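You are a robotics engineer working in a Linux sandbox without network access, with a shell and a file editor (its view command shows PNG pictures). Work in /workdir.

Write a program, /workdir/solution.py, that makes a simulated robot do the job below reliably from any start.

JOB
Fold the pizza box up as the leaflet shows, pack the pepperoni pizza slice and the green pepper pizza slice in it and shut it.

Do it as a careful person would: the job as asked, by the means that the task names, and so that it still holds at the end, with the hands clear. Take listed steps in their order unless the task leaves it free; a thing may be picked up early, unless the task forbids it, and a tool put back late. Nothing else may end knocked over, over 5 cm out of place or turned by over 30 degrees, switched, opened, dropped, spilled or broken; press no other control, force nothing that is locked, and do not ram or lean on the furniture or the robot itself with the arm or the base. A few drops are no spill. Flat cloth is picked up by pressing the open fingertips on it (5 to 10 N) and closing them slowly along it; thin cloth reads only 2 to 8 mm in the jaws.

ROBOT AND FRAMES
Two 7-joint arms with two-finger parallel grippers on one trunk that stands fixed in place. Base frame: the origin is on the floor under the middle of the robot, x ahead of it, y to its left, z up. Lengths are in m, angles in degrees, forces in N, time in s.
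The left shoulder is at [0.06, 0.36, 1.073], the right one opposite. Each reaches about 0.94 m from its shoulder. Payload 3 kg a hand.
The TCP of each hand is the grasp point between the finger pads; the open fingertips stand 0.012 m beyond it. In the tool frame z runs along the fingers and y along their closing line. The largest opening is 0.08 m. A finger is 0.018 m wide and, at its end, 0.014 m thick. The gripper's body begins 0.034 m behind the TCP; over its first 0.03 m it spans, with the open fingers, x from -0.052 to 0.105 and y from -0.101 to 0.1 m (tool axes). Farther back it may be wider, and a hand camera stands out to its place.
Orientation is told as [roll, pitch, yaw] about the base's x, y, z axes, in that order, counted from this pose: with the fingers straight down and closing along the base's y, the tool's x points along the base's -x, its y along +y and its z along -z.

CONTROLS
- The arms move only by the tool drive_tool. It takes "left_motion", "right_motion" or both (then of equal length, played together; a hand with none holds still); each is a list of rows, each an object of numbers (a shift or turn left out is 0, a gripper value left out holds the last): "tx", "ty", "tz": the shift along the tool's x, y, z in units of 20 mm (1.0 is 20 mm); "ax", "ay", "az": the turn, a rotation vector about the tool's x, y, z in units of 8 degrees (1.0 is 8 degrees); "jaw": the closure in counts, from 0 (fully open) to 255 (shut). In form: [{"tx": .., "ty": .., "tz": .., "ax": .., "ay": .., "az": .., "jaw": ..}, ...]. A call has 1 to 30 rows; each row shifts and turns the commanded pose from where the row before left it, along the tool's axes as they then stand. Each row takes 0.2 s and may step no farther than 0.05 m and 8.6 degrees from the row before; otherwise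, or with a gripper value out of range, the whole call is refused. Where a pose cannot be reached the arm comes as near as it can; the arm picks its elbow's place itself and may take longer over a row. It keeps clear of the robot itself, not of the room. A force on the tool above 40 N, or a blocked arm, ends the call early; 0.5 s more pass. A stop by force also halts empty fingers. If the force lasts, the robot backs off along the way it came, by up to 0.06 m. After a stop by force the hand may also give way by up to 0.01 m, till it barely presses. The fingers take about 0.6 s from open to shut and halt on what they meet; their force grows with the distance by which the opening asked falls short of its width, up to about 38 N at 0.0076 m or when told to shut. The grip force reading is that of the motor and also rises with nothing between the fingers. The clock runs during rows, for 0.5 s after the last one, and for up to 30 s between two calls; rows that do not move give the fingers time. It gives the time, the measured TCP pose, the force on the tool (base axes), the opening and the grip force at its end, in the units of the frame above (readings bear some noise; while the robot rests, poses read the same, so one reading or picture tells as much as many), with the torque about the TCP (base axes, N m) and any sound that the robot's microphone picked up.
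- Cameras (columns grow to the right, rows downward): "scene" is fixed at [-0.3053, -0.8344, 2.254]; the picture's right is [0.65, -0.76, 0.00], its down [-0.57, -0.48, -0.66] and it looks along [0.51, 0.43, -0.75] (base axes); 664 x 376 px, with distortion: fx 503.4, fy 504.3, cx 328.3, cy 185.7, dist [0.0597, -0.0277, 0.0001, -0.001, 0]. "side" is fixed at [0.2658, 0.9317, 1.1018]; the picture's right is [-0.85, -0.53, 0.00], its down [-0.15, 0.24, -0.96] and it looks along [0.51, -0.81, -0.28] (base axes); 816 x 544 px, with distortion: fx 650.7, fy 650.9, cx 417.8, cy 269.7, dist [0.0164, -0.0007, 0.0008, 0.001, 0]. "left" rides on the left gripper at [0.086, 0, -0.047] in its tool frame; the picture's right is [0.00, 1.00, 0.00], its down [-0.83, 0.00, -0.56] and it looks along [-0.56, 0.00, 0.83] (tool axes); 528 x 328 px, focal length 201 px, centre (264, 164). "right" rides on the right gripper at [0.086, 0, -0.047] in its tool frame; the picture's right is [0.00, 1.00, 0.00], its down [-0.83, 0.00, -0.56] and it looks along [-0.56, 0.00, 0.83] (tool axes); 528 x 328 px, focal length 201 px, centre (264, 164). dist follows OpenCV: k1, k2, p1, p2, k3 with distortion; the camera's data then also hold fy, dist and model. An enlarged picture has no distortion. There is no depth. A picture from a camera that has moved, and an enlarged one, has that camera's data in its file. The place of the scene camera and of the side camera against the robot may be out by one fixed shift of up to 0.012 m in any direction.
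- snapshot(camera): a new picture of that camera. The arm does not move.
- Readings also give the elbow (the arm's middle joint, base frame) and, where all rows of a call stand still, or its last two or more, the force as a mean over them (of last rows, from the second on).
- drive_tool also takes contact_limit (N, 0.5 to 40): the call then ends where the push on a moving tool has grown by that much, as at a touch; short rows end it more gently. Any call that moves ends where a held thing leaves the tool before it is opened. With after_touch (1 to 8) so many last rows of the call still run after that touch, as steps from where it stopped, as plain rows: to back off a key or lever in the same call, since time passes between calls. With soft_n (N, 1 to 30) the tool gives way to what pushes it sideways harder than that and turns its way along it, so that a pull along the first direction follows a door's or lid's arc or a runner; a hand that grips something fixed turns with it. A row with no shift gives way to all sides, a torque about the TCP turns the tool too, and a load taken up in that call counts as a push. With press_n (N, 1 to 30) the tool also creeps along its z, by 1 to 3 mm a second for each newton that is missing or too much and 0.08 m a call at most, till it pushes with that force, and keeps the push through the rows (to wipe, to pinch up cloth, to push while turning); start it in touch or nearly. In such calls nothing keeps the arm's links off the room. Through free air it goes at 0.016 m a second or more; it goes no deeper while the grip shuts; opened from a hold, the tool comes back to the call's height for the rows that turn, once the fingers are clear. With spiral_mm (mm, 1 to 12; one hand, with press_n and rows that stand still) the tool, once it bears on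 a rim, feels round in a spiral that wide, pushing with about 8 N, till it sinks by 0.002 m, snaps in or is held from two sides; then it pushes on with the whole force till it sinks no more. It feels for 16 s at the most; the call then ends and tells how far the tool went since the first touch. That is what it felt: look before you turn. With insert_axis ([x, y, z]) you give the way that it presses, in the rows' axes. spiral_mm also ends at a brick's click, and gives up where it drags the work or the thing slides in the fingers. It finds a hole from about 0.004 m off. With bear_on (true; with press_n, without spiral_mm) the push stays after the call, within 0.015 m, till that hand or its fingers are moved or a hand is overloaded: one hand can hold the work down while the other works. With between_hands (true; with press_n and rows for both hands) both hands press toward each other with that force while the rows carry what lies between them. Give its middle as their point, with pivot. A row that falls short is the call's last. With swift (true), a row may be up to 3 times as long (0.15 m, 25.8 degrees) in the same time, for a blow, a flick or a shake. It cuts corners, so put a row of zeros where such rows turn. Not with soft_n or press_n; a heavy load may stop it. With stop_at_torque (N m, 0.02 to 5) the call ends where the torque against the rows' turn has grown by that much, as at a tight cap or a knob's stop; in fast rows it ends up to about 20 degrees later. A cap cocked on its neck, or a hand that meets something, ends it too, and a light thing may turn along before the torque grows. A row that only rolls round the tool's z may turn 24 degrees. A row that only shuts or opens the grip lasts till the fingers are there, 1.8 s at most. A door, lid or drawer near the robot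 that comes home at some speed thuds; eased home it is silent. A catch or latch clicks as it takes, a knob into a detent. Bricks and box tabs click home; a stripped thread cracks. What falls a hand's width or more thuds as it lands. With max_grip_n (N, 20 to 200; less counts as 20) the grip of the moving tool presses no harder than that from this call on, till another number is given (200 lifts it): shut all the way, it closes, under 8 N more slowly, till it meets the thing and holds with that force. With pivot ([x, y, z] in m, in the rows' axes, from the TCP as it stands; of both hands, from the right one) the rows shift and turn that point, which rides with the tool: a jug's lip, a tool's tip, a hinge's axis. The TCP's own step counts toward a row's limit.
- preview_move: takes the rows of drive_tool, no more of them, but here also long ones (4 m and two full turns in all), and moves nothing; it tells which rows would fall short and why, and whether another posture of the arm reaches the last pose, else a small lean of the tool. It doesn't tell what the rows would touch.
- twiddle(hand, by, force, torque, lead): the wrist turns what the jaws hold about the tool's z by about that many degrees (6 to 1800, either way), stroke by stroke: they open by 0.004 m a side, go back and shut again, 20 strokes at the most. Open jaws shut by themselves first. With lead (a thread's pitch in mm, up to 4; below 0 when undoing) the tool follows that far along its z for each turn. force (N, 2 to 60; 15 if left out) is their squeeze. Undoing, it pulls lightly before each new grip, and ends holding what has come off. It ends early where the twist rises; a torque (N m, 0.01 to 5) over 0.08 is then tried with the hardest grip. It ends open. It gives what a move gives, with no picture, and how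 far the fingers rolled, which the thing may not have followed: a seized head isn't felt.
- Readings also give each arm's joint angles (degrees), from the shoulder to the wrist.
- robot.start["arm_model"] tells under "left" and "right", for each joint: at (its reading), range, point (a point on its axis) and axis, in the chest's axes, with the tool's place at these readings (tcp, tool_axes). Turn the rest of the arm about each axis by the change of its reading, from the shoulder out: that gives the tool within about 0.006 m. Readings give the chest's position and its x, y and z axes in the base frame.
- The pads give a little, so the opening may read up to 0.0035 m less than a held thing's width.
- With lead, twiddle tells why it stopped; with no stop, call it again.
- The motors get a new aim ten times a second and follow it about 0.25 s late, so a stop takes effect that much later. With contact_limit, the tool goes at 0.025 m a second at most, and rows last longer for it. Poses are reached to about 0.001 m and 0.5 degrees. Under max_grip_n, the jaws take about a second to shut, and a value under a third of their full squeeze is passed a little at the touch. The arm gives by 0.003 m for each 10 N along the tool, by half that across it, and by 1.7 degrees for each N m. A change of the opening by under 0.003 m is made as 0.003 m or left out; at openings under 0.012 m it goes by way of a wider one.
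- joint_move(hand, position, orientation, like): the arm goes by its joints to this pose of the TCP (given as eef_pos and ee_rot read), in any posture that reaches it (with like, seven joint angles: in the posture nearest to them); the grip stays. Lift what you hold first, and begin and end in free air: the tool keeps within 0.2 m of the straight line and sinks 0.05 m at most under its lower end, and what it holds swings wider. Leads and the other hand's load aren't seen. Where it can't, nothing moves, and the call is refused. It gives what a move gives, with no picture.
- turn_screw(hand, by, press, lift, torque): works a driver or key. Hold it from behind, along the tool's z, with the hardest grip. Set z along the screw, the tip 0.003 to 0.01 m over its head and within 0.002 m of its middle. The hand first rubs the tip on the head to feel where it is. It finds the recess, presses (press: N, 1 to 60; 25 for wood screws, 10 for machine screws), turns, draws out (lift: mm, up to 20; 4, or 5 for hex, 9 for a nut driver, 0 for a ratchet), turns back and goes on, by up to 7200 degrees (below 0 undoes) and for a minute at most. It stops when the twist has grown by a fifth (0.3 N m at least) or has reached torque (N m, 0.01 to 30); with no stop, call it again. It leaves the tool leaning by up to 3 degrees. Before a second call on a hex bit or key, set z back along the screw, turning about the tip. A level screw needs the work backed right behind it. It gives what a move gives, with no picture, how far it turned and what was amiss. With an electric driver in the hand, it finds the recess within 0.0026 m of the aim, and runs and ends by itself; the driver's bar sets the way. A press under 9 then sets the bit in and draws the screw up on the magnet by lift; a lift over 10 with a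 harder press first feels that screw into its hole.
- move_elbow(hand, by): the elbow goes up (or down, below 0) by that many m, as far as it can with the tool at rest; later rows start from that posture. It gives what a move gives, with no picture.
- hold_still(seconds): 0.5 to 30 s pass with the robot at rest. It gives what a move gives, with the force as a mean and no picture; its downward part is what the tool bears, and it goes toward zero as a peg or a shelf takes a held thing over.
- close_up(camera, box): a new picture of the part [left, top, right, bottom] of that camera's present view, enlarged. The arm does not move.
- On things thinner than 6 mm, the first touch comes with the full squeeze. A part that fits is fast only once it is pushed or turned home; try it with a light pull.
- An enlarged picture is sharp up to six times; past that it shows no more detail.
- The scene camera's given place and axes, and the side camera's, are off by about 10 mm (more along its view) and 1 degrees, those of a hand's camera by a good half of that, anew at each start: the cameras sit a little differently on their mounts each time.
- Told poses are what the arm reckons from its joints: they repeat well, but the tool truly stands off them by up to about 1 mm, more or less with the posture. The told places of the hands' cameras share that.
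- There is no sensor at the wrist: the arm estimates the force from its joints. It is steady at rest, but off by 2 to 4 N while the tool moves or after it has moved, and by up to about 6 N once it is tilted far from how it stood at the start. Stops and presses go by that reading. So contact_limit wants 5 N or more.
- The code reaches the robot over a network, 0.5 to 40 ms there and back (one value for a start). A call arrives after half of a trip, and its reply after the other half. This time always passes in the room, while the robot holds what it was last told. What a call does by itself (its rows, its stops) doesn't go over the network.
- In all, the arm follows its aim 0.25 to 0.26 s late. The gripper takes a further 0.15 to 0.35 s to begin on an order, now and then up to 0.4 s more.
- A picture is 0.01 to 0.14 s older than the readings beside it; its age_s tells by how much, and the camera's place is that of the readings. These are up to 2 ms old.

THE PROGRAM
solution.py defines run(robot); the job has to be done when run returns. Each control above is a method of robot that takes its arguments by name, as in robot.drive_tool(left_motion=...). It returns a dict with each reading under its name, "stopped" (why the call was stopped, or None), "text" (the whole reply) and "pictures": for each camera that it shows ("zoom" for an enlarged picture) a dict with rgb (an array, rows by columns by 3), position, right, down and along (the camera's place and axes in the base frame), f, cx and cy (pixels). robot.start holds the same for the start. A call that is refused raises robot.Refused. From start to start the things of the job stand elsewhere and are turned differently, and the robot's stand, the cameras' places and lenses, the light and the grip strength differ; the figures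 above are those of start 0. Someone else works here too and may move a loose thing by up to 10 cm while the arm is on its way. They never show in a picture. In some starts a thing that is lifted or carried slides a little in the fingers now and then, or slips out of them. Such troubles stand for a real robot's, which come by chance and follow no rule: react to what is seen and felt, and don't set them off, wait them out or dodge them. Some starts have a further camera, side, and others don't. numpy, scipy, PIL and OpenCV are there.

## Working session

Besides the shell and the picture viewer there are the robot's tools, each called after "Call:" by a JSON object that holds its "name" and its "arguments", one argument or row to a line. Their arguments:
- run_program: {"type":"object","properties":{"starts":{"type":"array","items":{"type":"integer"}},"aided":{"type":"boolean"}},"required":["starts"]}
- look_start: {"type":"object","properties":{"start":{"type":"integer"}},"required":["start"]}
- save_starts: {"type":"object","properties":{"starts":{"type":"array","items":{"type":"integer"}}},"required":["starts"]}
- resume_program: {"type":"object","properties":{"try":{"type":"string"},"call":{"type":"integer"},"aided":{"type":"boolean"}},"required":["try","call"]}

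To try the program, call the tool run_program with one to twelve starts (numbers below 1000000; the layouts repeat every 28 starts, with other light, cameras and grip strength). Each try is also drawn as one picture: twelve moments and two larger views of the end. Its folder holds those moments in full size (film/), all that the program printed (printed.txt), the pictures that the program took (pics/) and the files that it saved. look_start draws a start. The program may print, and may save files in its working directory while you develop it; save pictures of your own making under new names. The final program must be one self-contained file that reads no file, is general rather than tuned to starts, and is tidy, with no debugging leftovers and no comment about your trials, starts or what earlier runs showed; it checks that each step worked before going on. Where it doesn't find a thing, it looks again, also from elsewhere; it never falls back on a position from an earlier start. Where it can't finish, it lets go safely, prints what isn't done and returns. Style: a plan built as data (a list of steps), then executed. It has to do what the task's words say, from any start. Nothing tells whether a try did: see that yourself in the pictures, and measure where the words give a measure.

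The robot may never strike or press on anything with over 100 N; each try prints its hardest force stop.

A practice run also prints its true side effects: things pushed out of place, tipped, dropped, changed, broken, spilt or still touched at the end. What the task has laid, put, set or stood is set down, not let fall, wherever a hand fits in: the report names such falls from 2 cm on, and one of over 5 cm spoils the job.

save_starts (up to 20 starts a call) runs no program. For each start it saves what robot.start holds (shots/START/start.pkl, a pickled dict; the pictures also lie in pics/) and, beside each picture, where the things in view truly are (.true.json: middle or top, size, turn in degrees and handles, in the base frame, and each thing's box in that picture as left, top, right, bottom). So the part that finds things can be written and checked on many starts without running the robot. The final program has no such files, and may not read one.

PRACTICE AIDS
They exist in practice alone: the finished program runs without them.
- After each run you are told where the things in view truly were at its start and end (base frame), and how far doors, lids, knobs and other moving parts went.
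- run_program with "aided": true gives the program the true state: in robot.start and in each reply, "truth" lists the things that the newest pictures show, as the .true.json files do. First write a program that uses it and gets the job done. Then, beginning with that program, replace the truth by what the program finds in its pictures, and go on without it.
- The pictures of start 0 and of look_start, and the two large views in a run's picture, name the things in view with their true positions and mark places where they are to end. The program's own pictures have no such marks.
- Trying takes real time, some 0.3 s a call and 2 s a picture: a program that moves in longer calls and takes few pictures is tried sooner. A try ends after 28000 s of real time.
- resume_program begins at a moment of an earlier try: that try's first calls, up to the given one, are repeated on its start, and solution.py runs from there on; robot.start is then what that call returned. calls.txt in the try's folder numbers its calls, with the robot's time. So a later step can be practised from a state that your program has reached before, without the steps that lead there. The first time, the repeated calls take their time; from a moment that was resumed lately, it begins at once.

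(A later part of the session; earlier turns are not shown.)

```bash
cd /workdir && grep -v '^FALLEN' runs/119_start1018/log.txt | cut -c1-220
```

```text
STATE 420 pack one slice
SLICE pepperoni [ 701.  -190.6  766. ] -93.00000000000001 0.85 err [-1.4 -0.1  5.   0. ]
SLICE pepperoni [ 700.9 -191.6  766. ] -93.00000000000001 0.81 err [-0.4 -0.1  5.   0. ]
  437 clasp 0.7 1.5 r [-277.9  -91.3   13.7] e [ 0.8 -0.3  0. ] F [ 2. -1.  0.] w 53.7 2 
  438 over 1.3 r [ 0.2 45.1 78.9] e [0.2 0.1 0.9] F [-1.  1. -1.] w 53.5 1 
HELD True 0.52 {'name': 'pepperoni pizza slice', 'centre': [0.585, 0.094, 0.825], 'size': [0.054, 0.13, 0.018], 'yaw': -4.0, 'tilt': 0, 'foot_top_z': [0.815, 0.834], 'n': 439}
DROP (0, 45, 0) False 0.18 {'name': 'pepperoni pizza slice', 'centre': [0.584, 0.094, 0.752], 'size': [0.054, 0.13, 0.018], 'yaw': -4.0, 'tilt': 0, 'foot_top_z': [0.743, 0.761], 'n': 444}
The pepperoni slice slipped from the jaws.
STATE 444 pack one slice
SLICE pepperoni [ 734.2 -217.   754. ] -100.50000000000003 0.33 err [ 171.5 -299.7    2.   -96.5]
SLICE pepperoni [576.8  49.9 757. ] -5.999999999999997 0.43 err [ -4.1 -44.5   5.   -2. ]
SLICE pepperoni [580.9  97.7 757. ] -2.9999999999999973 0.86 err [-3.4  3.5  5.   1. ]
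SLICE pepperoni [582.8  95.4 757. ] -2.9999999999999973 0.84 err [-1.3  1.3  5.   1. ]
SLICE pepperoni [581.8  96.4 757. ] -2.9999999999999973 0.81 err [-2.3  2.3  5.   1. ]
  467 clasp 0.7 0.9 r [ 0.9 47.4  5. ] e [-0.3 -0.3  1. ] F [-0.  1. -1.] w 51.7 1 
  468 over 1.2 r [-0.7 45.  78.5] e [-0.7  0.   0.5] F [ 2.  0. -0.] w 51.7 1 
HELD True 0.54 {'name': 'pepperoni pizza slice', 'centre': [0.585, 0.092, 0.826], 'size': [0.054, 0.13, 0.018], 'yaw': -5.0, 'tilt': 0, 'foot_top_z': [0.816, 0.835], 'n': 469}
  471 down r [-0.3 44.7  9.3] e [-0.3 -0.3  0.6] F [ 1. -0. -2.] w 51.7 1 
LOOK 475 r [627.  92.  86.] moved 2.6 err [ 0.5  2.  -0. ] [170   0] bwall=35 flap=66 Lwing=58 Rwing=58 | bwall=35 Lwing=58 lid=-2 Rwing=58
SLICE pepperoni [582.8  94.7 757. ] -4.499999999999997 0.84 err [-2.4  1.5  5.   0.5]
PLACED [0.4 1.  0.  0.6]
STATE 476 pack the other slice
SLICE green pepper [ 860.6 -206.8  766. ] -97.50000000000001 0.69 err [-1.3  0.5  5.   0.5]
FETCH {'yaw': np.float64(-90.0), 'along': np.float64(-25.0), 'lean': np.float64(10.0), 'tilt': 0, 'name': None, 'rest': None} 40.20790402809257 [ 807.1 -207.9  766. ] 37.19925982836594
SLICE green pepper [ 856.7 -206.4  766. ] -97.50000000000001 0.66 err [-1.1 -3.5  5.   0.5]
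  491 clasp 0.7 0.9 r [-280.4 -225.4   16.3] e [-0.4 -0.2  0.7] F [ 1. -1. -1.] w 51.5 1 
  492 down r [-285.5 -176.2   18.4] e [-0.3 -0.3  0.8] F [ 0. -1. -3.] w 54.6 0 
SLICE green pepper [ 837.2 -208.5  766. ] -96.00000000000001 0.69 err [-1.5  0.1  5.  -1. ]
SLICE green pepper [ 837.1 -209.5  766. ] -96.00000000000001 0.66 err [-0.5  0.   5.  -1. ]
  509 clasp 0.7 0.1 r [-286.6 -232.    14.4] e [-0.5 -0.6  0.2] F [-1.  1. -2.] w 54.6 0 
  514 clasp 0.7 0.1 r [-286.1 -231.8   14.7] e [ 0.  -0.5  0.5] F [-0.  1. -2.] w 54.3 0 
  519 clasp 0.7 1.3 r [-286.3 -232.1   13.9] e [-0.2 -0.7 -0.3] F [-0.  0. -1.] w 51.3 1 
  520 over 0.0 r [-62.2 -31.3  77.5] e [-0.1 -0.3 -0.5] F [ 1. -0. -1.] w 54.1 0 
HELD False 0.15 {'name': 'green pepper pizza slice', 'centre': [0.837, -0.21, 0.761], 'size': [0.054, 0.13, 0.018], 'yaw': -96.0, 'tilt': 0, 'foot_top_z': [0.752, 0.77], 'n': 524}
DROP (-62, -31, 0) False 0.14 {'name': 'green pepper pizza slice', 'centre': [0.837, -0.21, 0.761], 'size': [0.054, 0.13, 0.018], 'yaw': -96.0, 'tilt': 0, 'foot_top_z': [0.752, 0.77], 'n': 529}
The green pepper slice slipped from the jaws.
STATE 529 pack the other slice
SLICE green pepper [ 836.2 -208.4  766. ] -96.00000000000001 0.69 err [-1.5 -1.   5.   0. ]
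SLICE green pepper [ 837.2 -208.5  766. ] -96.00000000000001 0.66 err [-1.5  0.   5.   0. ]
  544 clasp 0.7 2.3 r [-284.9 -230.8   14. ] e [ 0.1  0.5 -0.1] F [-1. -1. -2.] w 53.7 2 
  545 over 2.3 r [ -0.7 -31.5  77.7] e [-0.7 -0.6 -0.3] F [-1.  1. -3.] w 53.9 2 
HELD True 0.52 {'name': 'green pepper pizza slice', 'centre': [0.659, 0.088, 0.823], 'size': [0.054, 0.13, 0.018], 'yaw': -4.0, 'tilt': 0, 'foot_top_z': [0.814, 0.833], 'n': 546}
  548 down r [ -0.3 -31.3   8.6] e [-0.3 -0.3 -0.1] F [ 0.  1. -1.] w 53.9 2 
LOOK 552 r [627.  92.  86.] moved 0.2 err [ 0.6  2.1 -0. ] [160   0] bwall=35 flap=66 Lwing=58 Rwing=58 | bwall=35 Lwing=58 lid=-2 Rwing=58
SLICE green pepper [656.6  90.5 757. ] -4.499999999999997 0.70 err [-2.6  2.3  5.  -0.5]
PLACED [0.4 0.9 0.  0.5]
STATE 553 swing the lid over with its wings inside
ENOUGH
```

```bash
cd /workdir && for d in $(ls runs | sort -n | awk -F_ '$1>=109'); do f=runs/$d/log.txt; [ -f $f ] || continue; grep -E ' (clasp|over|down) |HELD' $f | awk -v d=$d '{ if ($2=="clasp") printf "%s c%s f=%s w=%s | ", (p?"":d), $3,$4,$(NF-1); else if ($2=="over") printf "OVER f=%s w=%s\n", $3,$(NF-1); else if ($2=="down" && p) printf "DRAWN w=%s f=%s\n",$(NF-1),$NF; p=($2=="clasp") }'; done | cut -c1-200
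```

```text
112_start1018 c0.7 f=1.7 w=53.5 | OVER f=2.0 w=53.5
112_start1018 c0.7 f=0.7 w=53.2 | DRAWN w=53.2 f=1
112_start1018 c0.7 f=1.3 w=53.7 | OVER f=2.4 w=53.9
112_start2028 c0.7 f=1.5 w=53.5 | OVER f=0.5 w=53.5
112_start2028 c0.7 f=2.1 w=54.0 | OVER f=2.4 w=54.0
112_start2029 c0.7 f=1.3 w=53.4 | OVER f=1.5 w=53.8
112_start2029 c0.7 f=0.6 w=53.2 | DRAWN w=53.0 f=1
112_start2029 c0.7 f=0.9 w=53.4 | OVER f=3.0 w=54.0
112_start2030 c0.7 f=1.2 w=53.4 | OVER f=1.7 w=53.4
112_start2030 c0.7 f=0.1 w=52.8 |  c0.7 f=0.1 w=53.1 | DRAWN w=53.4 f=0
112_start2030 c0.7 f=0.5 w=53.1 | OVER f=2.5 w=53.6
112_start2031 c0.7 f=1.6 w=53.7 | OVER f=2.5 w=54.0
112_start2031 c0.7 f=1.1 w=53.4 | OVER f=2.2 w=54.0
112_start2032 c0.7 f=1.2 w=53.6 | OVER f=1.6 w=53.6
112_start2032 c0.7 f=0.2 w=53.2 | OVER f=3.3 w=54.0
112_start2033 c0.7 f=0.4 w=53.1 | OVER f=2.2 w=54.1
112_start2033 c0.7 f=0.2 w=53.1 |  c0.7 f=0.5 w=53.3 | OVER f=1.9 w=54.1
112_start2034 c0.7 f=0.2 w=53.0 | OVER f=2.7 w=53.4
112_start2034 c0.7 f=0.1 w=54.3 |  c0.7 f=0.5 w=53.3 | OVER f=2.0 w=53.8
116_start1018 c0.7 f=0.5 w=53.2 | OVER f=1.9 w=53.7
116_start1018 c0.7 f=0.9 w=51.7 | OVER f=1.6 w=51.9
116_start1018 c0.7 f=1.2 w=53.5 | OVER f=2.3 w=53.7
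117_start1018 c0.7 f=2.0 w=53.7 | OVER f=1.4 w=53.7
117_start1018 c0.7 f=0.0 w=54.6 |  c0.7 f=0.1 w=54.3 |  c0.7 f=0.1 w=54.6 |  c0.7 f=0.0 w=54.3 |  c1.0 f=0.9 w=51.3 | OVER f=0.6 w=51.3
117_start1018 c0.7 f=0.4 w=53.2 | OVER f=2.7 w=53.9
117_start1018 c0.7 f=0.2 w=53.0 | OVER f=1.5 w=53.7
117_start1018 c0.7 f=0.4 w=53.2 | DRAWN w=53.2 f=1
117_start1018 c0.7 f=0.6 w=53.2 | OVER f=2.4 w=53.9
117_start1018 c0.7 f=0.9 w=53.0 | OVER f=1.7 w=53.9
118_start1018 c0.7 f=2.9 w=53.9 | OVER f=2.5 w=53.9
118_start1018 c0.7 f=0.4 w=53.0 |  c0.7 f=0.6 w=53.2 | OVER f=2.0 w=53.9
118_start1018 c0.7 f=1.1 w=51.5 | DRAWN w=54.6 f=0
118_start1018 c0.7 f=0.0 w=54.3 |  c0.7 f=0.0 w=54.3 |  c0.7 f=0.0 w=53.2 | OVER f=0.1 w=53.2
118_start1018 c0.7 f=0.5 w=53.2 | OVER f=2.7 w=53.9
118_start1018 c0.7 f=1.5 w=54.1 | OVER f=0.2 w=53.7
118_start1018 c0.7 f=2.2 w=53.7 | OVER f=1.5 w=53.5
118_start1018 c0.7 f=2.5 w=51.9 | OVER f=0.0 w=54.3
118_start1018 c0.7 f=1.6 w=53.7 | OVER f=0.9 w=53.5
119_start1018 c0.7 f=1.5 w=53.7 | OVER f=1.3 w=53.5
119_start1018 c0.7 f=0.9 w=51.7 | OVER f=1.2 w=51.7
119_start1018 c0.7 f=0.9 w=51.5 | DRAWN w=54.6 f=0
119_start1018 c0.7 f=0.1 w=54.6 |  c0.7 f=0.1 w=54.3 |  c0.7 f=1.3 w=51.3 | OVER f=0.0 w=54.1
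119_start1018 c0.7 f=2.3 w=53.7 | OVER f=2.3 w=53.9
```

```bash
cd /workdir && ls runs | sort -n | awk -F_ '$1>=105' | tr '\n' ' '; echo; cat dev/x98.py; for d in $(ls runs | sort -n | awk -F_ '$1==113 || $1==114'); do echo == $d; grep -E 'clasp|CARRY|HELD|LIFT|TEST' runs/$d/log.txt | cut -c1-170 | head -14; done | head -120
```

```text
105_start1018 106_start1018 107_start1018 108_start1018 109_start1018 110_start1018 111_start1018 112_start1018 112_start2028 112_start2029 112_start2030 112_start2031 112_start2032 112_start2033 112_start2034 113_start2031 114_start3000 114_start3001 114_start3002 114_start3003 114_start3004 114_start3005 114_start3006 114_start3007 114_start3008 114_start3009 115_start1018 116_start1018 117_start1018 118_start1018 119_start1018 
VERBOSE=0
def run(robot):
    cell=Cell(robot); rig=cell.rig; cell.park('left')
    for name,u,v,yaw in (('pepperoni',-70,45,10),('green pepper',-100,-40,-25)):
        for _ in range(3):
            where = sight_slice(cell, name)
            if Clasp(90).spare(cell, where) > 5: break
            fetch_slice(cell, name)
        clasp=Clasp(min((-90, 90), key=lambda yaw: abs(wrap(where.yaw + yaw - 40))))
        goal=Frame(cell.box.point(u,v,CARD+SLICE),cell.box.yaw-clasp.yaw+yaw)
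        clasp.take(cell,name,goal)
        aim=rig.aim['right']; up,over=(clasp.pose(each, TABLE + OVER_WALL + SLICE - each.origin[2]) for each in (where, goal))
        rig.move('right',aim.shifted(8*Z),up,over,step=25); rig.jaws('right',70,4); cell.hold=None; cell.packed[name]=where
        rig.shift('right',60*Z)
        for spot,height,swing in ((goal.origin,155,0),(goal.origin,200,0),(cell.box.origin,240,0),((where.origin+cell.box.origin)/2,290,35)):
            y = np.degrees(np.arctan2(*(spot - rig.arms['right'].points[1])[1::-1]))
            cell.travel('right', cell.within('right', Pose((*spot[:2], TABLE + height), grip(y + swing), 80)))
            cell.shoot('right'); print(rig.n,rig.T[name+' pizza slice'])
== 113_start2031
== 114_start3000
== 114_start3001
== 114_start3002
== 114_start3003
== 114_start3004
== 114_start3005
== 114_start3006
== 114_start3007
== 114_start3008
== 114_start3009
```

```bash
cd /workdir && for n in 93 94 95 96 97; do echo == x$n; cat dev/x$n.py | cut -c1-200; done; for d in $(ls runs | sort -n | awk -F_ '$1>=106 && $1<=111'); do echo == $d; wc -l runs/$d/log.txt; done
```

```text
== x93
VERBOSE=0
_wait=Rig.wait
def wait(s,t):
    a='%.1f/%.1f'%(s.gap('right'),s.squeeze('right')); _wait(s,t); print('[%.1f: %s > %.1f/%.1f]'%(s.aim['right'].gap,a,s.gap('right'),s.squeeze('right')),end=' ')
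Rig.wait=wait
def run(robot):
    cell=Cell(robot); rig=cell.rig; cell.park('left')
    name=max(SLICES,key=lambda each: Clasp(90).spare(cell, cell.slices[each]))
    where=sight_slice(cell,name)
    clasp=Clasp(min((-90, 90), key=lambda yaw: abs(wrap(where.yaw + yaw - 40)))); clasp.name=name
    home=where; rng=np.random.default_rng(1)
    cell.travel('right', clasp.pose(where, 70, 70), [clasp.pose(where)])
    def truth():
        rig.call('snapshot',camera='right'); t=rig.T[name+' pizza slice']; return Frame(1000*np.array(t['centre'])+5*Z,t['yaw']),t['tilt']
    for k in range(20):
        where,_=truth(); e=rng.normal(size=3)*(1.5,2,0.7)
        where=Frame(where.point(e[0],e[1],0),where.yaw+e[2])
        rig.move('right', clasp.pose(where, 25,70), clasp.pose(where, 4), step=12)
        rig.move('right', rig.settle('right', clasp.pose(where, 3))(clasp.pose(where)), step=2)
        clasp.close(cell)
        aim=rig.aim['right']
        z0=rig.pose('right').p[2]-where.origin[2]
        off,up=aim.shifted(8*Z),aim.shifted(40*Z); far=up.shifted(vec(-100,0,0))
        path=aim.towards(off,4,8)+off.towards(up,18,8)+up.towards(far,35,8)+far.towards(up,35,8)+[up]*8
        n=rig.n; rig.patience=5; rig.play({'right':path})
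        f,tilt=truth(); b='%.1f/%.1f'%(rig.gap('right'),rig.squeeze('right'))
        sunk=rig.pose('right').p[2]-f.origin[2]-z0
        print('|',b,'sunk %.1f tilt %d calls %d'%(sunk,tilt,rig.n-n),e)
        if sunk>15: return
        rig.move('right',clasp.pose(home,3),step=8); rig.jaws('right',62,3); rig.shift('right',40*Z)
== x94
def run(robot):
    cell=Cell(robot); rig=cell.rig; cell.park('left')
    name=max(SLICES,key=lambda each: Clasp(90).spare(cell, cell.slices[each]))
    where=sight_slice(cell,name)
    clasp=Clasp(min((-90, 90), key=lambda yaw: abs(wrap(where.yaw + yaw - 40)))); clasp.name=name
    rng=np.random.default_rng(1)
    cell.travel('right', clasp.pose(where, 70, 70), [clasp.pose(where)])
    def rd(r): return '%s%.1f/%.1f'%('S'+r['stopped'][15:17].strip()+':' if r['stopped'] else '',rig.gap('right'),rig.squeeze('right'))
    def go(g,n): return rd(_Rig.call(rig,'drive_tool',right_motion=[dict(jaw=255*(1-g/80))]*n))
    def still(t=0.5): return rd(_Rig.call(rig,'hold_still',seconds=t))
    def truth():
        rig.call('snapshot',camera='right'); t=rig.T[name+' pizza slice']; return Frame(1000*np.array(t['centre'])+5*Z,t['yaw']),t['tilt']
    for pre,n in (((60.5,56.9),4),((70,),1),((60.5,56.9),1)):
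        print('air',pre,n,[ (go(66,3),[go(p,n) for p in pre],go(53.3,n))[-1] for k in range(5)])
    rig.move('right', clasp.pose(where, 25,70), clasp.pose(where, 4), step=12)
    true=rig.settle('right', clasp.pose(where, 3))
    for pre,n in (((),1),((60.5,56.9),1),((60.5,56.9),4),((58,),1)):
      for k in range(8):
        where,_=truth(); e=rng.normal(size=3)*(1.5,6,0.7)
        rig.move('right',true(clasp.pose(Frame(where.point(e[0],e[1],0),where.yaw+e[2]),0,66)),step=4)
        print(pre,n,[go(p,n) for p in pre],go(53.3,n),still(),still(),still(1),e); go(66,2)
== x95
VERBOSE=0
def run(robot):
    cell=Cell(robot); rig=cell.rig; cell.park('left')
    name=max(SLICES,key=lambda each: Clasp(90).spare(cell, cell.slices[each]))
    where=sight_slice(cell,name)
    clasp=Clasp(min((-90, 90), key=lambda yaw: abs(wrap(where.yaw + yaw - 40)))); clasp.name=name
    home=where; rng=np.random.default_rng(2)
    cell.travel('right', clasp.pose(where, 70, 70), [clasp.pose(where)])
    def truth():
        rig.call('snapshot',camera='right'); t=rig.T[name+' pizza slice']; return Frame(1000*np.array(t['centre'])+5*Z,t['yaw']),t['tilt']
    def st(): return '%.1f/%.1f'%(rig.gap('right'),rig.squeeze('right'))
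    for k in range(24):
        where,_=truth(); e=rng.normal(size=3)*(1.5,2,0.7)
        where=Frame(where.point(e[0],e[1],0),where.yaw+e[2])
        rig.move('right', clasp.pose(where, 25,70), clasp.pose(where, 4), step=12)
        rig.move('right', rig.settle('right', clasp.pose(where, 3))(clasp.pose(where)), step=2)
        rig.jaws('right',53.3,4); a=st(); rig.wait(1.5); b0=st()
        aim=rig.aim['right']=Pose(rig.aim['right'].p,rig.aim['right'].R)
        z0=rig.pose('right').p[2]-where.origin[2]
        off,up=aim.shifted(8*Z),aim.shifted(40*Z); far=up.shifted(vec(-100,0,0))
        path=aim.towards(off,4,8)+off.towards(up,18,8)+up.towards(far,35,8)+far.towards(up,35,8)+[up]*8
        n=rig.n; rig.patience=5; rig.play({'right':path})
        f,tilt=truth(); b=st()
        sunk=rig.pose('right').p[2]-f.origin[2]-z0
        print(a,b0,'|',b,'sunk %.1f tilt %d calls %d'%(sunk,tilt,rig.n-n),e)
        if sunk>15: rig.jaws('right',70,3); rig.shift('right',20*Z); continue
        rig.move('right',clasp.pose(home,3),step=8); rig.jaws('right',62,3); rig.shift('right',40*Z)
== x96
VERBOSE=1
_begin=begin
def begin(cell,step):
    _begin(cell,step)
    if 'one side' not in step.words: raise Enough()
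== x97
VERBOSE=0
def run(robot):
    cell=Cell(robot); rig=cell.rig; cell.survey(); cell.park('left')
    name=max(SLICES,key=lambda each: Clasp(90).spare(cell, cell.slices[each]))
    where=cell.slices[name]
    clasp=Clasp(min((-90, 90), key=lambda yaw: abs(wrap(where.yaw + yaw - 40)))); clasp.name=name
    if clasp.spare(cell,where)<8: print('far'); return
    cell.travel('right', clasp.pose(where, 70, 70), [clasp.pose(where)])
    def truth():
        rig.call('snapshot',camera='right'); t=rig.T[name+' pizza slice']; return Frame(1000*np.array(t['centre'])+5*Z,t['yaw']),t['tilt']
    def st(): return '%.1f/%.1f'%(rig.gap('right'),rig.squeeze('right'))
    home=None
    for k in range(4):
        where,_=truth(); home=home or where
        if np.linalg.norm(where.origin-home.origin)>30: print('away',where.origin-home.origin); return
        rig.move('right', clasp.pose(where, 25,70), clasp.pose(where, 4), step=12)
        rig.move('right', rig.settle('right', clasp.pose(where, 3))(clasp.pose(where)), step=2)
        clasp.close(cell); a=st()
        aim=rig.aim['right']
        z0=rig.pose('right').p[2]-where.origin[2]
        off,up=aim.shifted(8*Z),aim.shifted(66*Z); far=up.shifted(vec(-90,60,0))
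        path=aim.towards(off,4,8)+off.towards(up,18,8)+up.towards(far,30,8)+far.towards(up,30,8)+up.towards(far,30,8)+far.towards(up,30,8)+[up]*3
        n=rig.n; rig.patience=5; rig.play({'right':path})
        f,tilt=truth(); b=st()
        sunk=rig.pose('right').p[2]-f.origin[2]-z0
        print(a,'|',b,'sunk %.1f tilt %d calls %d'%(sunk,tilt,rig.n-n),(f.origin-where.origin)[:2])
        if sunk>15: rig.jaws('right',70,3); continue
        rig.move('right',clasp.pose(home,3+max(sunk-2,0)),step=8); rig.jaws('right',62,3); rig.shift('right',40*Z)
== 106_start1018
30 runs/106_start1018/log.txt
== 107_start1018
52 runs/107_start1018/log.txt
== 108_start1018
23 runs/108_start1018/log.txt
== 109_start1018
16 runs/109_start1018/log.txt
== 110_start1018
36 runs/110_start1018/log.txt
== 111_start1018
25 runs/111_start1018/log.txt
```

```bash
cd /workdir && for d in 107 109 110 111; do echo == $d; cut -c1-210 runs/${d}_start1018/log.txt; done; for d in runs/114_*; do echo $d; cut -c1-120 $d/log.txt | grep sunk; done
```

```text
== 107
SLICE pepperoni [ 701.  -190.6  766. ] -93.00000000000001 0.85 
SLICE pepperoni [ 701.9 -191.6  766. ] -93.00000000000001 0.81 
53.2 57.0/0.1 | 53.7/1.7 | 53.7/1.3 53.7/1.6 53.7/1.3
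53.2 56.8/0.0 | 51.9/1.8 | 51.7/0.8 51.7/1.6 52.1/2.5
53.2 57.2/0.0 | 51.7/2.0 | 51.7/2.5 51.9/2.5 51.9/2.4
53.2 57.0/0.0 | 53.9/2.4 | 53.9/2.6 53.9/3.1 53.9/2.5
53.2 57.0/0.0 | 53.9/2.2 | 53.9/2.9 53.9/2.1 53.9/2.2
53.2 57.0/0.0 | 53.9/2.5 | 53.9/2.5 53.9/2.1 53.9/2.2
53.2 57.0/0.1 | 53.9/2.9 | 53.9/2.8 53.9/2.5 53.9/2.8
53.2 57.0/0.1 | 53.9/2.8 | 53.9/2.4 53.9/2.2 53.9/2.3
53.2 57.0/0.0 | 53.9/2.4 | 53.9/2.4 53.9/2.3 53.9/2.1
53.2 57.0/0.1 | 53.9/2.4 | 53.9/3.0 53.9/2.4 53.9/2.1
52.6 56.1/0.0 | 52.6/0.7 | 53.5/2.9 53.5/2.8 53.5/2.4
52.6 56.3/0.1 | 53.7/3.2 | 53.9/3.1 53.9/3.4 53.9/3.1
52.6 55.9/0.1 | S4:45.8/7.0 | 53.5/2.7 53.5/2.9 53.5/2.6
52.6 56.5/0.0 | 53.0/0.0 | 53.0/2.0 53.0/2.4 53.0/2.5
52.6 56.1/0.0 | 53.0/2.6 | 53.2/2.7 53.2/2.7 53.0/2.3
52.6 56.1/0.0 | 53.0/2.4 | 53.0/2.1 53.5/3.5 53.5/3.2
52.6 56.3/0.0 | 53.7/3.0 | 53.9/3.0 53.9/2.8 53.9/4.2
52.6 55.9/0.1 | 52.4/0.0 | 53.7/3.1 53.7/3.2 53.7/2.8
52.6 55.7/0.0 | S4:45.3/5.7 | 53.7/2.8 53.7/3.4 53.7/3.3
52.6 56.5/0.1 | S2:45.8/6.8 | 62.5/0.0 53.5/1.5 52.8/0.1
52.0 55.9/0.0 | 51.9/0.9 | 52.8/2.1 53.0/2.9 53.0/3.2
52.0 56.1/0.0 | S2:45.1/6.7 | 46.2/8.9 51.7/0.7 53.0/3.1
52.0 55.2/0.1 | S4:51.9/2.2 | 51.9/2.7 52.1/3.2 52.1/2.8
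52.0 55.0/0.1 | S4:51.7/2.1 | 51.9/2.5 51.9/3.1 52.1/3.2
52.0 55.0/0.0 | 52.6/2.0 | 52.1/0.2 52.1/2.8 51.9/2.8
52.0 55.9/0.0 | 51.9/3.3 | 52.1/3.5 51.9/3.2 51.9/3.5
52.0 55.0/0.1 | S4:45.1/7.1 | 48.6/14.4 48.0/14.1 48.6/14.0
52.0 55.4/0.0 | 52.1/3.2 | 52.1/3.4 52.1/3.7 52.4/3.5
52.0 55.2/0.1 | S4:51.7/3.0 | 52.1/3.8 51.9/3.2 51.9/3.4
52.0 55.0/0.1 | S4:45.1/6.2 | 52.6/2.9 S2:51.7/0.0 53.0/2.8
51.3 55.0/0.0 | S4:44.4/7.0 | 51.0/18.9 51.7/3.3 51.7/3.0
51.3 54.8/0.1 | S4:51.0/3.4 | 51.0/3.7 50.8/3.7 51.0/3.0
51.3 55.0/0.1 | 52.4/2.9 | 52.4/3.3 52.4/3.7 52.4/3.4
51.3 54.3/0.1 | S4:44.4/7.0 | 52.6/2.9 51.3/3.7 51.3/3.4
51.3 55.2/0.0 | S4:44.7/7.7 | 51.7/1.5 51.9/1.6 51.9/2.6
51.3 55.0/0.2 | 51.9/2.5 | 51.9/2.0 51.9/2.5 51.9/2.2
51.3 55.0/0.0 | 51.9/2.2 | 51.9/2.2 51.9/3.0 51.9/2.6
51.3 55.0/0.1 | 51.9/2.5 | 51.7/2.1 51.9/2.4 51.7/2.2
51.3 55.0/0.1 | 51.7/1.6 | 51.7/2.5 51.9/2.2 51.9/2.0
51.3 55.0/0.0 | 51.7/1.6 | 51.7/2.7 51.9/2.4 51.9/2.6
50.5 53.9/0.0 | S4:44.0/7.1 | 51.3/2.5 51.3/2.5 51.3/2.2
50.5 54.3/0.0 | S4:44.0/6.9 | 51.0/2.5 51.0/2.4 51.0/2.6
50.5 54.1/0.1 | 51.0/2.5 | 51.0/2.3 51.0/2.1 51.0/1.9
50.5 53.9/0.1 | 50.8/2.6 | 50.8/1.8 50.8/2.0 50.8/2.1
50.5 53.9/0.2 | S4:49.7/2.2 | 49.7/2.2 49.7/1.8 49.7/1.8
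50.5 53.7/0.1 | S4:44.0/7.1 | 51.0/2.0 51.0/1.7 51.0/2.3
50.5 53.9/0.1 | 50.6/0.8 | 51.0/2.4 51.3/1.9 51.0/1.6
50.5 54.1/0.0 | 51.0/1.7 | 51.0/2.0 51.0/1.8 51.0/2.4
50.5 54.1/0.0 | 50.8/2.3 | 51.0/2.5 51.0/2.3 51.0/2.2
50.5 53.9/0.1 | 51.0/2.5 | 51.0/2.1 51.0/2.6 51.0/2.1
== 109
SLICE pepperoni [ 701.  -190.6  766. ] -93.00000000000001 0.85 err [-1.4 -0.1  5.   0. ]
[53.3: 53.2/0.2 > 53.2/0.3] [53.0: 51.3/0.4 > 51.3/0.5] [52.7: 52.6/0.7 > 52.6/1.5] | 53.5/3.5 sunk 0.8 tilt 0 calls 2 [0.5 1.6 0.2]
[53.3: 52.1/3.3 > 52.4/3.3] [53.3: 52.1/2.4 > 52.1/2.9] [53.3: 53.9/1.9 > 53.9/2.0] | 53.9/1.7 sunk 0.1 tilt 0 calls 2 [-2.   1.8  0.3]
[53.3: 53.9/2.5 > 53.9/2.7] | 53.9/2.0 sunk -0.1 tilt 0 calls 2 [-0.8  1.2  0.3]
[53.3: 53.7/1.6 > 53.7/1.5] | 53.7/1.4 sunk -0.2 tilt 0 calls 2 [0.4 0.1 0.4]
[53.3: 51.7/1.3 > 51.7/1.3] [53.3: 51.9/2.6 > 52.1/2.4] [53.3: 53.9/2.4 > 53.9/2.0] | 53.9/1.6 sunk 0.3 tilt 0 calls 2 [-1.1 -0.3 -0.3]
[53.3: 53.9/3.0 > 53.9/2.0] | 53.9/2.2 sunk -0.1 tilt 0 calls 2 [ 0.9  0.1 -0.2]
[53.3: 53.7/1.6 > 53.7/1.9] | 53.7/1.5 sunk 1.3 tilt 0 calls 2 [-1.2 -0.5  0. ]
[53.3: 53.5/1.2 > 53.5/1.4] | 53.5/0.9 sunk 1.3 tilt 0 calls 2 [-0.4  2.6  0.7]
[53.3: 52.1/2.8 > 52.1/3.0] [53.3: 53.9/2.6 > 53.9/1.7] | 53.9/2.0 sunk 0.0 tilt 0 calls 2 [-4.1 -3.8 -0.1]
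[53.3: 53.9/1.9 > 53.9/2.3] | 53.9/2.3 sunk -0.6 tilt 0 calls 2 [-0.6  0.4  0.2]
[53.3: 53.7/1.5 > 53.7/2.1] | 53.9/2.5 sunk -0.2 tilt 0 calls 2 [ 3.2 -2.2 -0.3]
[53.3: 53.7/1.3 > 53.7/1.6] | 53.7/1.8 sunk 0.5 tilt 0 calls 2 [3.1 1.3 0.5]
[53.3: 51.9/2.2 > 51.7/2.0] [53.3: 53.9/2.1 > 53.7/2.3] | 53.9/2.8 sunk 0.1 tilt 0 calls 2 [-0.8 -3.3  0.1]
[53.3: 53.7/1.8 > 53.7/1.4] | 53.7/2.0 sunk 0.3 tilt 0 calls 2 [ 0.2 -2.5 -0.5]
[53.3: 51.5/1.3 > 54.6/0.2] [53.0: 52.8/0.9 > 52.8/0.9] [52.7: 51.5/1.6 > 51.5/1.5] [52.7: 53.2/1.6 > 53.0/1.4] | 53.7/2.9 sunk 0.7 tilt 0 calls 2 [-0.1 -1.9 -0.1]
[53.3: 51.7/1.7 > 51.5/1.2] [53.3: 51.5/1.2 > 54.3/0.1] [53.0: 51.7/2.2 > 52.1/2.8] [53.0: 51.9/3.2 > 52.1/3.3] [53.0: 52.4/3.3 > 52.1/3.1] [53.0: 52.1/3.2 > 52.4/4.2] [53.0: 52.1/3.1 > 52.1/2.5] [53.0: 51.9/2.
== 110
SLICE pepperoni [ 700.9 -191.1  766. ] -93.00000000000001 0.85 err [-0.9 -0.1  5.   0. ]
air (60.5, 56.9) 4 ['53.0/0.1', '53.0/0.0', '53.0/0.0', '53.0/0.0', '53.0/0.1']
air (70,) 1 ['53.0/0.0', '53.0/0.0', '53.0/0.1', '53.0/0.0', '53.0/0.0']
air (60.5, 56.9) 1 ['53.0/0.1', '53.0/0.1', '53.0/0.0', '53.0/0.1', '53.0/0.2']
() 1 [] 53.5/0.9 53.2/1.0 53.2/0.3 53.2/1.2 [0.5 4.9 0.2]
() 1 [] 53.7/1.1 53.7/0.1 53.7/1.0 53.7/1.0 [-2.   5.4  0.3]
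() 1 [] 51.7/0.9 51.7/1.5 51.7/1.7 51.5/1.4 [-0.8  3.5  0.3]
() 1 [] 51.7/1.2 51.7/1.0 51.7/1.4 51.7/1.4 [0.4 0.2 0.4]
() 1 [] 51.7/2.3 51.7/1.7 51.7/1.5 51.7/1.8 [-1.1 -1.  -0.3]
() 1 [] 52.1/2.5 52.4/2.9 52.4/4.0 52.1/3.3 [ 0.9  0.2 -0.2]
() 1 [] 51.7/1.6 51.9/2.8 51.9/2.5 51.9/1.6 [-1.2 -1.5  0. ]
() 1 [] 53.5/1.6 53.5/1.2 53.5/1.5 53.5/1.5 [-0.4  7.8  0.7]
(60.5, 56.9) 1 ['60.5/0.4', '56.5/0.1'] 51.7/1.9 51.9/2.9 51.9/2.1 51.9/2.6 [ -4.1 -11.3  -0.1]
(60.5, 56.9) 1 ['60.1/0.0', '57.0/0.0'] 53.7/1.7 53.7/2.3 53.7/1.4 53.7/0.9 [-0.6  1.3  0.2]
(60.5, 56.9) 1 ['60.7/0.6', '56.8/0.1'] 51.7/1.4 51.7/1.6 51.7/2.1 51.7/1.5 [ 3.2 -6.7 -0.3]
(60.5, 56.9) 1 ['60.7/0.0', '56.8/0.2'] 51.7/1.7 51.7/0.9 51.7/1.9 51.7/1.9 [3.1 3.9 0.5]
(60.5, 56.9) 1 ['60.7/0.1', '56.8/0.1'] 52.4/3.5 52.4/3.9 52.4/3.5 52.4/2.4 [-0.8 -9.9  0.1]
(60.5, 56.9) 1 ['60.3/0.1', '57.2/0.1'] 51.9/1.8 51.7/1.5 51.7/1.7 51.7/1.9 [ 0.2 -7.4 -0.5]
(60.5, 56.9) 1 ['60.7/0.1', '56.8/0.0'] 51.9/2.3 51.9/2.1 51.9/3.0 52.1/2.3 [-0.1 -5.7 -0.1]
(60.5, 56.9) 1 ['60.1/0.1', '57.0/0.1'] 53.9/2.0 53.9/1.8 53.9/2.1 53.9/2.0 [ 0.1  0.2 -0.4]
(60.5, 56.9) 4 ['60.9/0.1', '57.0/0.1'] 53.7/1.4 53.7/1.6 53.7/2.0 53.7/2.2 [0.9 5.3 0.2]
(60.5, 56.9) 4 ['60.7/0.2', '56.8/0.1'] 51.7/1.6 51.7/2.0 51.9/1.7 51.9/2.4 [-1.2  4.4 -0.4]
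(60.5, 56.9) 4 ['60.1/0.0', '57.0/0.0'] 53.7/1.7 53.9/1.5 53.9/1.9 53.7/1.5 [ 1.3 -6.4  0.6]
(60.5, 56.9) 4 ['60.7/0.0', '56.8/0.0'] 51.7/1.4 51.7/2.0 51.7/1.2 51.7/1.6 [-0.  -7.5 -0.2]
(60.5, 56.9) 4 ['60.7/0.1', '56.8/0.0'] 51.7/1.8 51.7/1.3 51.7/1.5 51.7/1.3 [ 0.1  1.6 -0.7]
(60.5, 56.9) 4 ['60.7/0.1', '57.0/0.3'] 53.9/2.6 53.9/2.6 53.9/2.9 53.9/2.4 [-1.7  1.2 -0.3]
(60.5, 56.9) 4 ['60.9/0.1', '57.0/0.1'] 53.7/2.1 53.7/1.4 53.7/1.1 53.7/1.6 [ 0.4  4.6 -1.2]
(60.5, 56.9) 4 ['60.7/0.0', '56.8/0.0'] 51.7/1.7 51.7/1.7 51.7/2.1 51.7/1.7 [ 0.4  7.3 -0.2]
(58,) 1 ['57.6/0.1'] 51.7/1.4 51.7/1.6 51.9/2.1 51.7/0.7 [-1.2  4.5  0.2]
(58,) 1 ['57.9/0.0'] 53.5/1.8 53.5/1.5 53.7/1.6 53.5/1.8 [ 1.3 -2.1 -1. ]
(58,) 1 ['57.4/0.1'] 51.9/2.3 51.7/1.4 51.7/1.7 51.7/1.8 [-0.2 -2.7  0.5]
(58,) 1 ['57.9/0.1'] 51.7/1.9 51.7/1.3 51.7/2.3 51.7/0.9 [ 0.3 -9.8 -0.8]
(58,) 1 ['57.9/0.0'] 53.7/1.8 53.7/1.5 53.7/1.8 53.5/1.5 [ 1.3  4.1 -0.4]
(58,) 1 ['57.6/0.0'] 51.7/2.2 51.7/1.5 51.7/2.1 51.7/1.5 [-0.   2.7  0.3]
(58,) 1 ['57.9/0.0'] 51.7/2.3 52.1/2.5 51.9/2.8 52.1/2.4 [ 1.3  1.5 -0.1]
(58,) 1 ['58.1/0.1'] 53.7/2.0 53.7/1.8 53.7/1.2 53.7/1.7 [-0.4  6.3 -1.6]
== 111
SLICE pepperoni [ 700.9 -191.1  766. ] -93.00000000000001 0.85 err [-0.9 -0.1  5.   0. ]
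53.7/1.9 53.7/1.4 | 53.9/1.8 sunk 0.5 tilt 0 calls 2 [ 0.3 -1.  -0.3]
53.0/0.5 53.0/0.9 | 53.9/2.1 sunk 0.9 tilt 0 calls 2 [-3.7  3.6  0.8]
53.2/0.4 53.5/1.2 | 53.9/2.1 sunk 0.9 tilt 0 calls 2 [-0.5  1.5  0.2]
53.2/0.6 53.2/1.1 | 53.7/1.9 sunk 0.9 tilt 0 calls 2 [-0.8  2.  -0.2]
53.9/0.2 53.7/0.2 | 53.5/0.0 sunk 40.7 tilt 9 calls 2 [-0.5 -1.6  0.3]
51.5/0.7 51.5/1.1 | 51.7/1.7 sunk 2.2 tilt 9 calls 2 [-0.1  1.1 -0.4]
51.7/1.5 51.7/1.2 | 51.9/1.9 sunk 1.8 tilt 0 calls 2 [ 0.2 -1.8  0.6]
53.5/1.2 53.5/1.5 | 53.7/1.6 sunk 0.8 tilt 0 calls 2 [0.3 0.7 0.3]
51.7/0.7 51.7/1.1 | 51.9/2.1 sunk 0.9 tilt 0 calls 2 [-1.5  1.6  1.4]
53.2/0.8 53.2/0.7 | 53.7/1.2 sunk 1.4 tilt 0 calls 2 [-2.5 -3.5 -1.1]
51.7/1.6 51.7/1.0 | 51.9/1.8 sunk 1.6 tilt 0 calls 2 [1.3 0.3 0.8]
53.5/1.8 53.5/1.3 | 53.7/1.7 sunk 1.6 tilt 0 calls 2 [1.1 0.4 0.2]
53.2/1.4 53.2/1.3 | 53.5/1.8 sunk 1.0 tilt 0 calls 2 [-0.3  1.7 -0.8]
51.7/0.9 51.7/0.5 | 51.7/1.0 sunk 0.3 tilt 0 calls 2 [-0.6  0.5  1.3]
54.6/0.0 54.6/0.1 | 54.6/0.1 sunk 39.9 tilt 0 calls 2 [-1.1 -2.2 -0.4]
51.7/0.6 51.7/0.9 | 51.7/0.9 sunk 0.0 tilt 0 calls 2 [ 1.5 -0.5  0.9]
54.3/0.1 54.3/0.0 | 54.3/0.0 sunk 39.5 tilt 0 calls 2 [-2.8  2.3  0.7]
54.6/0.0 54.6/0.0 | 54.6/0.1 sunk 39.8 tilt 0 calls 2 [-2.1  0.3  0.9]
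51.7/0.6 51.7/0.5 | 51.9/2.1 sunk 1.2 tilt 1 calls 2 [0.1 2.  1.7]
53.7/1.9 53.9/2.2 | 53.9/2.3 sunk 0.8 tilt 0 calls 2 [ 0.4 -0.6 -0.5]
53.0/0.5 53.2/0.6 | 53.7/1.6 sunk 0.7 tilt 0 calls 2 [ 1.  -0.4 -0.1]
51.7/1.5 51.9/2.1 | 52.1/2.0 sunk 1.5 tilt 0 calls 2 [-0.2  1.3 -0.7]
51.7/0.7 51.7/1.6 | 52.1/2.1 sunk 2.4 tilt 1 calls 2 [-2.3 -4.9  0.8]
54.6/0.0 54.6/0.0 | 54.6/0.1 sunk 39.7 tilt 0 calls 2 [ 0.1  3.  -0. ]
runs/114_start3000
53.0/0.7 | 53.7/2.4 sunk 2.3 tilt 0 calls 2 [0. 1.]
53.7/2.4 | 54.0/3.1 sunk 1.4 tilt 0 calls 2 [1. 0.]
53.2/1.0 | 54.0/3.5 sunk 0.1 tilt 0 calls 2 [0. 0.]
53.5/1.6 | 54.0/3.7 sunk 0.9 tilt 1 calls 2 [0. 0.]
runs/114_start3001
53.2/0.9 | 53.6/2.1 sunk 5.7 tilt 0 calls 2 [0. 0.]
51.8/2.5 | 52.2/3.7 sunk 2.4 tilt 0 calls 2 [0. 0.]
53.2/0.7 | 53.9/3.4 sunk 1.6 tilt 0 calls 2 [1. 0.]
53.9/2.7 | 53.9/3.4 sunk 0.2 tilt 0 calls 2 [ 0. -1.]
runs/114_start3002
53.8/2.1 | 54.0/2.3 sunk 0.4 tilt 0 calls 2 [ 0. -1.]
54.0/1.9 | 54.0/1.6 sunk 0.2 tilt 0 calls 2 [ 0. -1.]
54.0/2.0 | 54.0/2.2 sunk 0.6 tilt 0 calls 2 [ 0. -1.]
54.0/1.8 | 54.0/2.1 sunk 2.7 tilt 0 calls 2 [0. 0.]
runs/114_start3003
53.2/0.7 | 53.8/3.2 sunk 1.3 tilt 0 calls 2 [-1.  0.]
53.2/0.7 | 54.0/2.8 sunk 1.0 tilt 0 calls 2 [0. 0.]
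53.6/2.3 | 53.8/3.7 sunk 1.6 tilt 0 calls 2 [0. 1.]
53.2/1.6 | 53.6/3.0 sunk 1.1 tilt 0 calls 2 [-1.  0.]
runs/114_start3004
53.0/0.5 | 54.0/2.9 sunk 2.1 tilt 0 calls 2 [-1.  0.]
53.4/1.6 | 54.0/2.6 sunk 0.6 tilt 0 calls 2 [-1.  0.]
53.0/0.8 | 54.0/2.6 sunk 1.1 tilt 0 calls 2 [ 0. -1.]
53.8/1.9 | 53.9/2.9 sunk 1.3 tilt 0 calls 2 [ 0. -1.]
runs/114_start3005
54.0/2.5 | 54.0/2.0 sunk -0.1 tilt 0 calls 2 [-1.  1.]
53.4/0.9 | 54.0/2.5 sunk 0.1 tilt 0 calls 2 [0. 0.]
53.9/2.6 | 54.0/2.7 sunk 0.1 tilt 0 calls 2 [1. 0.]
53.2/0.5 | 54.0/2.5 sunk 1.7 tilt 0 calls 2 [ 0. -1.]
runs/114_start3006
53.3/1.3 | 53.3/1.5 sunk 1.4 tilt 0 calls 2 [0. 0.]
53.6/1.9 | 54.1/3.1 sunk 0.4 tilt 0 calls 2 [0. 0.]
53.3/1.5 | 53.8/2.7 sunk 1.9 tilt 0 calls 2 [0. 1.]
53.8/1.5 | 53.8/0.0 sunk 66.1 tilt 0 calls 2 [0. 0.]
runs/114_start3007
53.6/1.4 | 54.0/2.7 sunk 1.3 tilt 0 calls 2 [-1.  0.]
54.0/2.8 | 54.0/3.0 sunk 0.4 tilt 0 calls 2 [-1.  1.]
53.6/2.1 | 53.6/1.2 sunk 6.4 tilt 0 calls 2 [0. 1.]
52.0/2.8 | 51.8/2.3 sunk 2.1 tilt 0 calls 2 [-1.  0.]
runs/114_start3008
53.4/1.8 | 54.1/2.9 sunk 0.4 tilt 0 calls 2 [ 1. -1.]
53.0/0.6 | 53.7/2.7 sunk 1.8 tilt 0 calls 2 [1. 0.]
53.4/1.4 | 54.1/2.5 sunk 0.8 tilt 0 calls 2 [ 1. -1.]
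53.7/2.4 | 54.1/3.5 sunk 0.4 tilt 0 calls 2 [ 1. -1.]
runs/114_start3009
53.0/0.5 | 53.8/3.1 sunk 1.4 tilt 0 calls 2 [ 0. -1.]
53.3/1.8 | 53.5/3.0 sunk 1.1 tilt 0 calls 2 [-1.  0.]
53.8/1.1 | 54.0/1.7 sunk 1.7 tilt 0 calls 2 [0. 0.]
53.0/1.0 | 53.5/3.1 sunk 1.5 tilt 0 calls 2 [-1. -1.]
```

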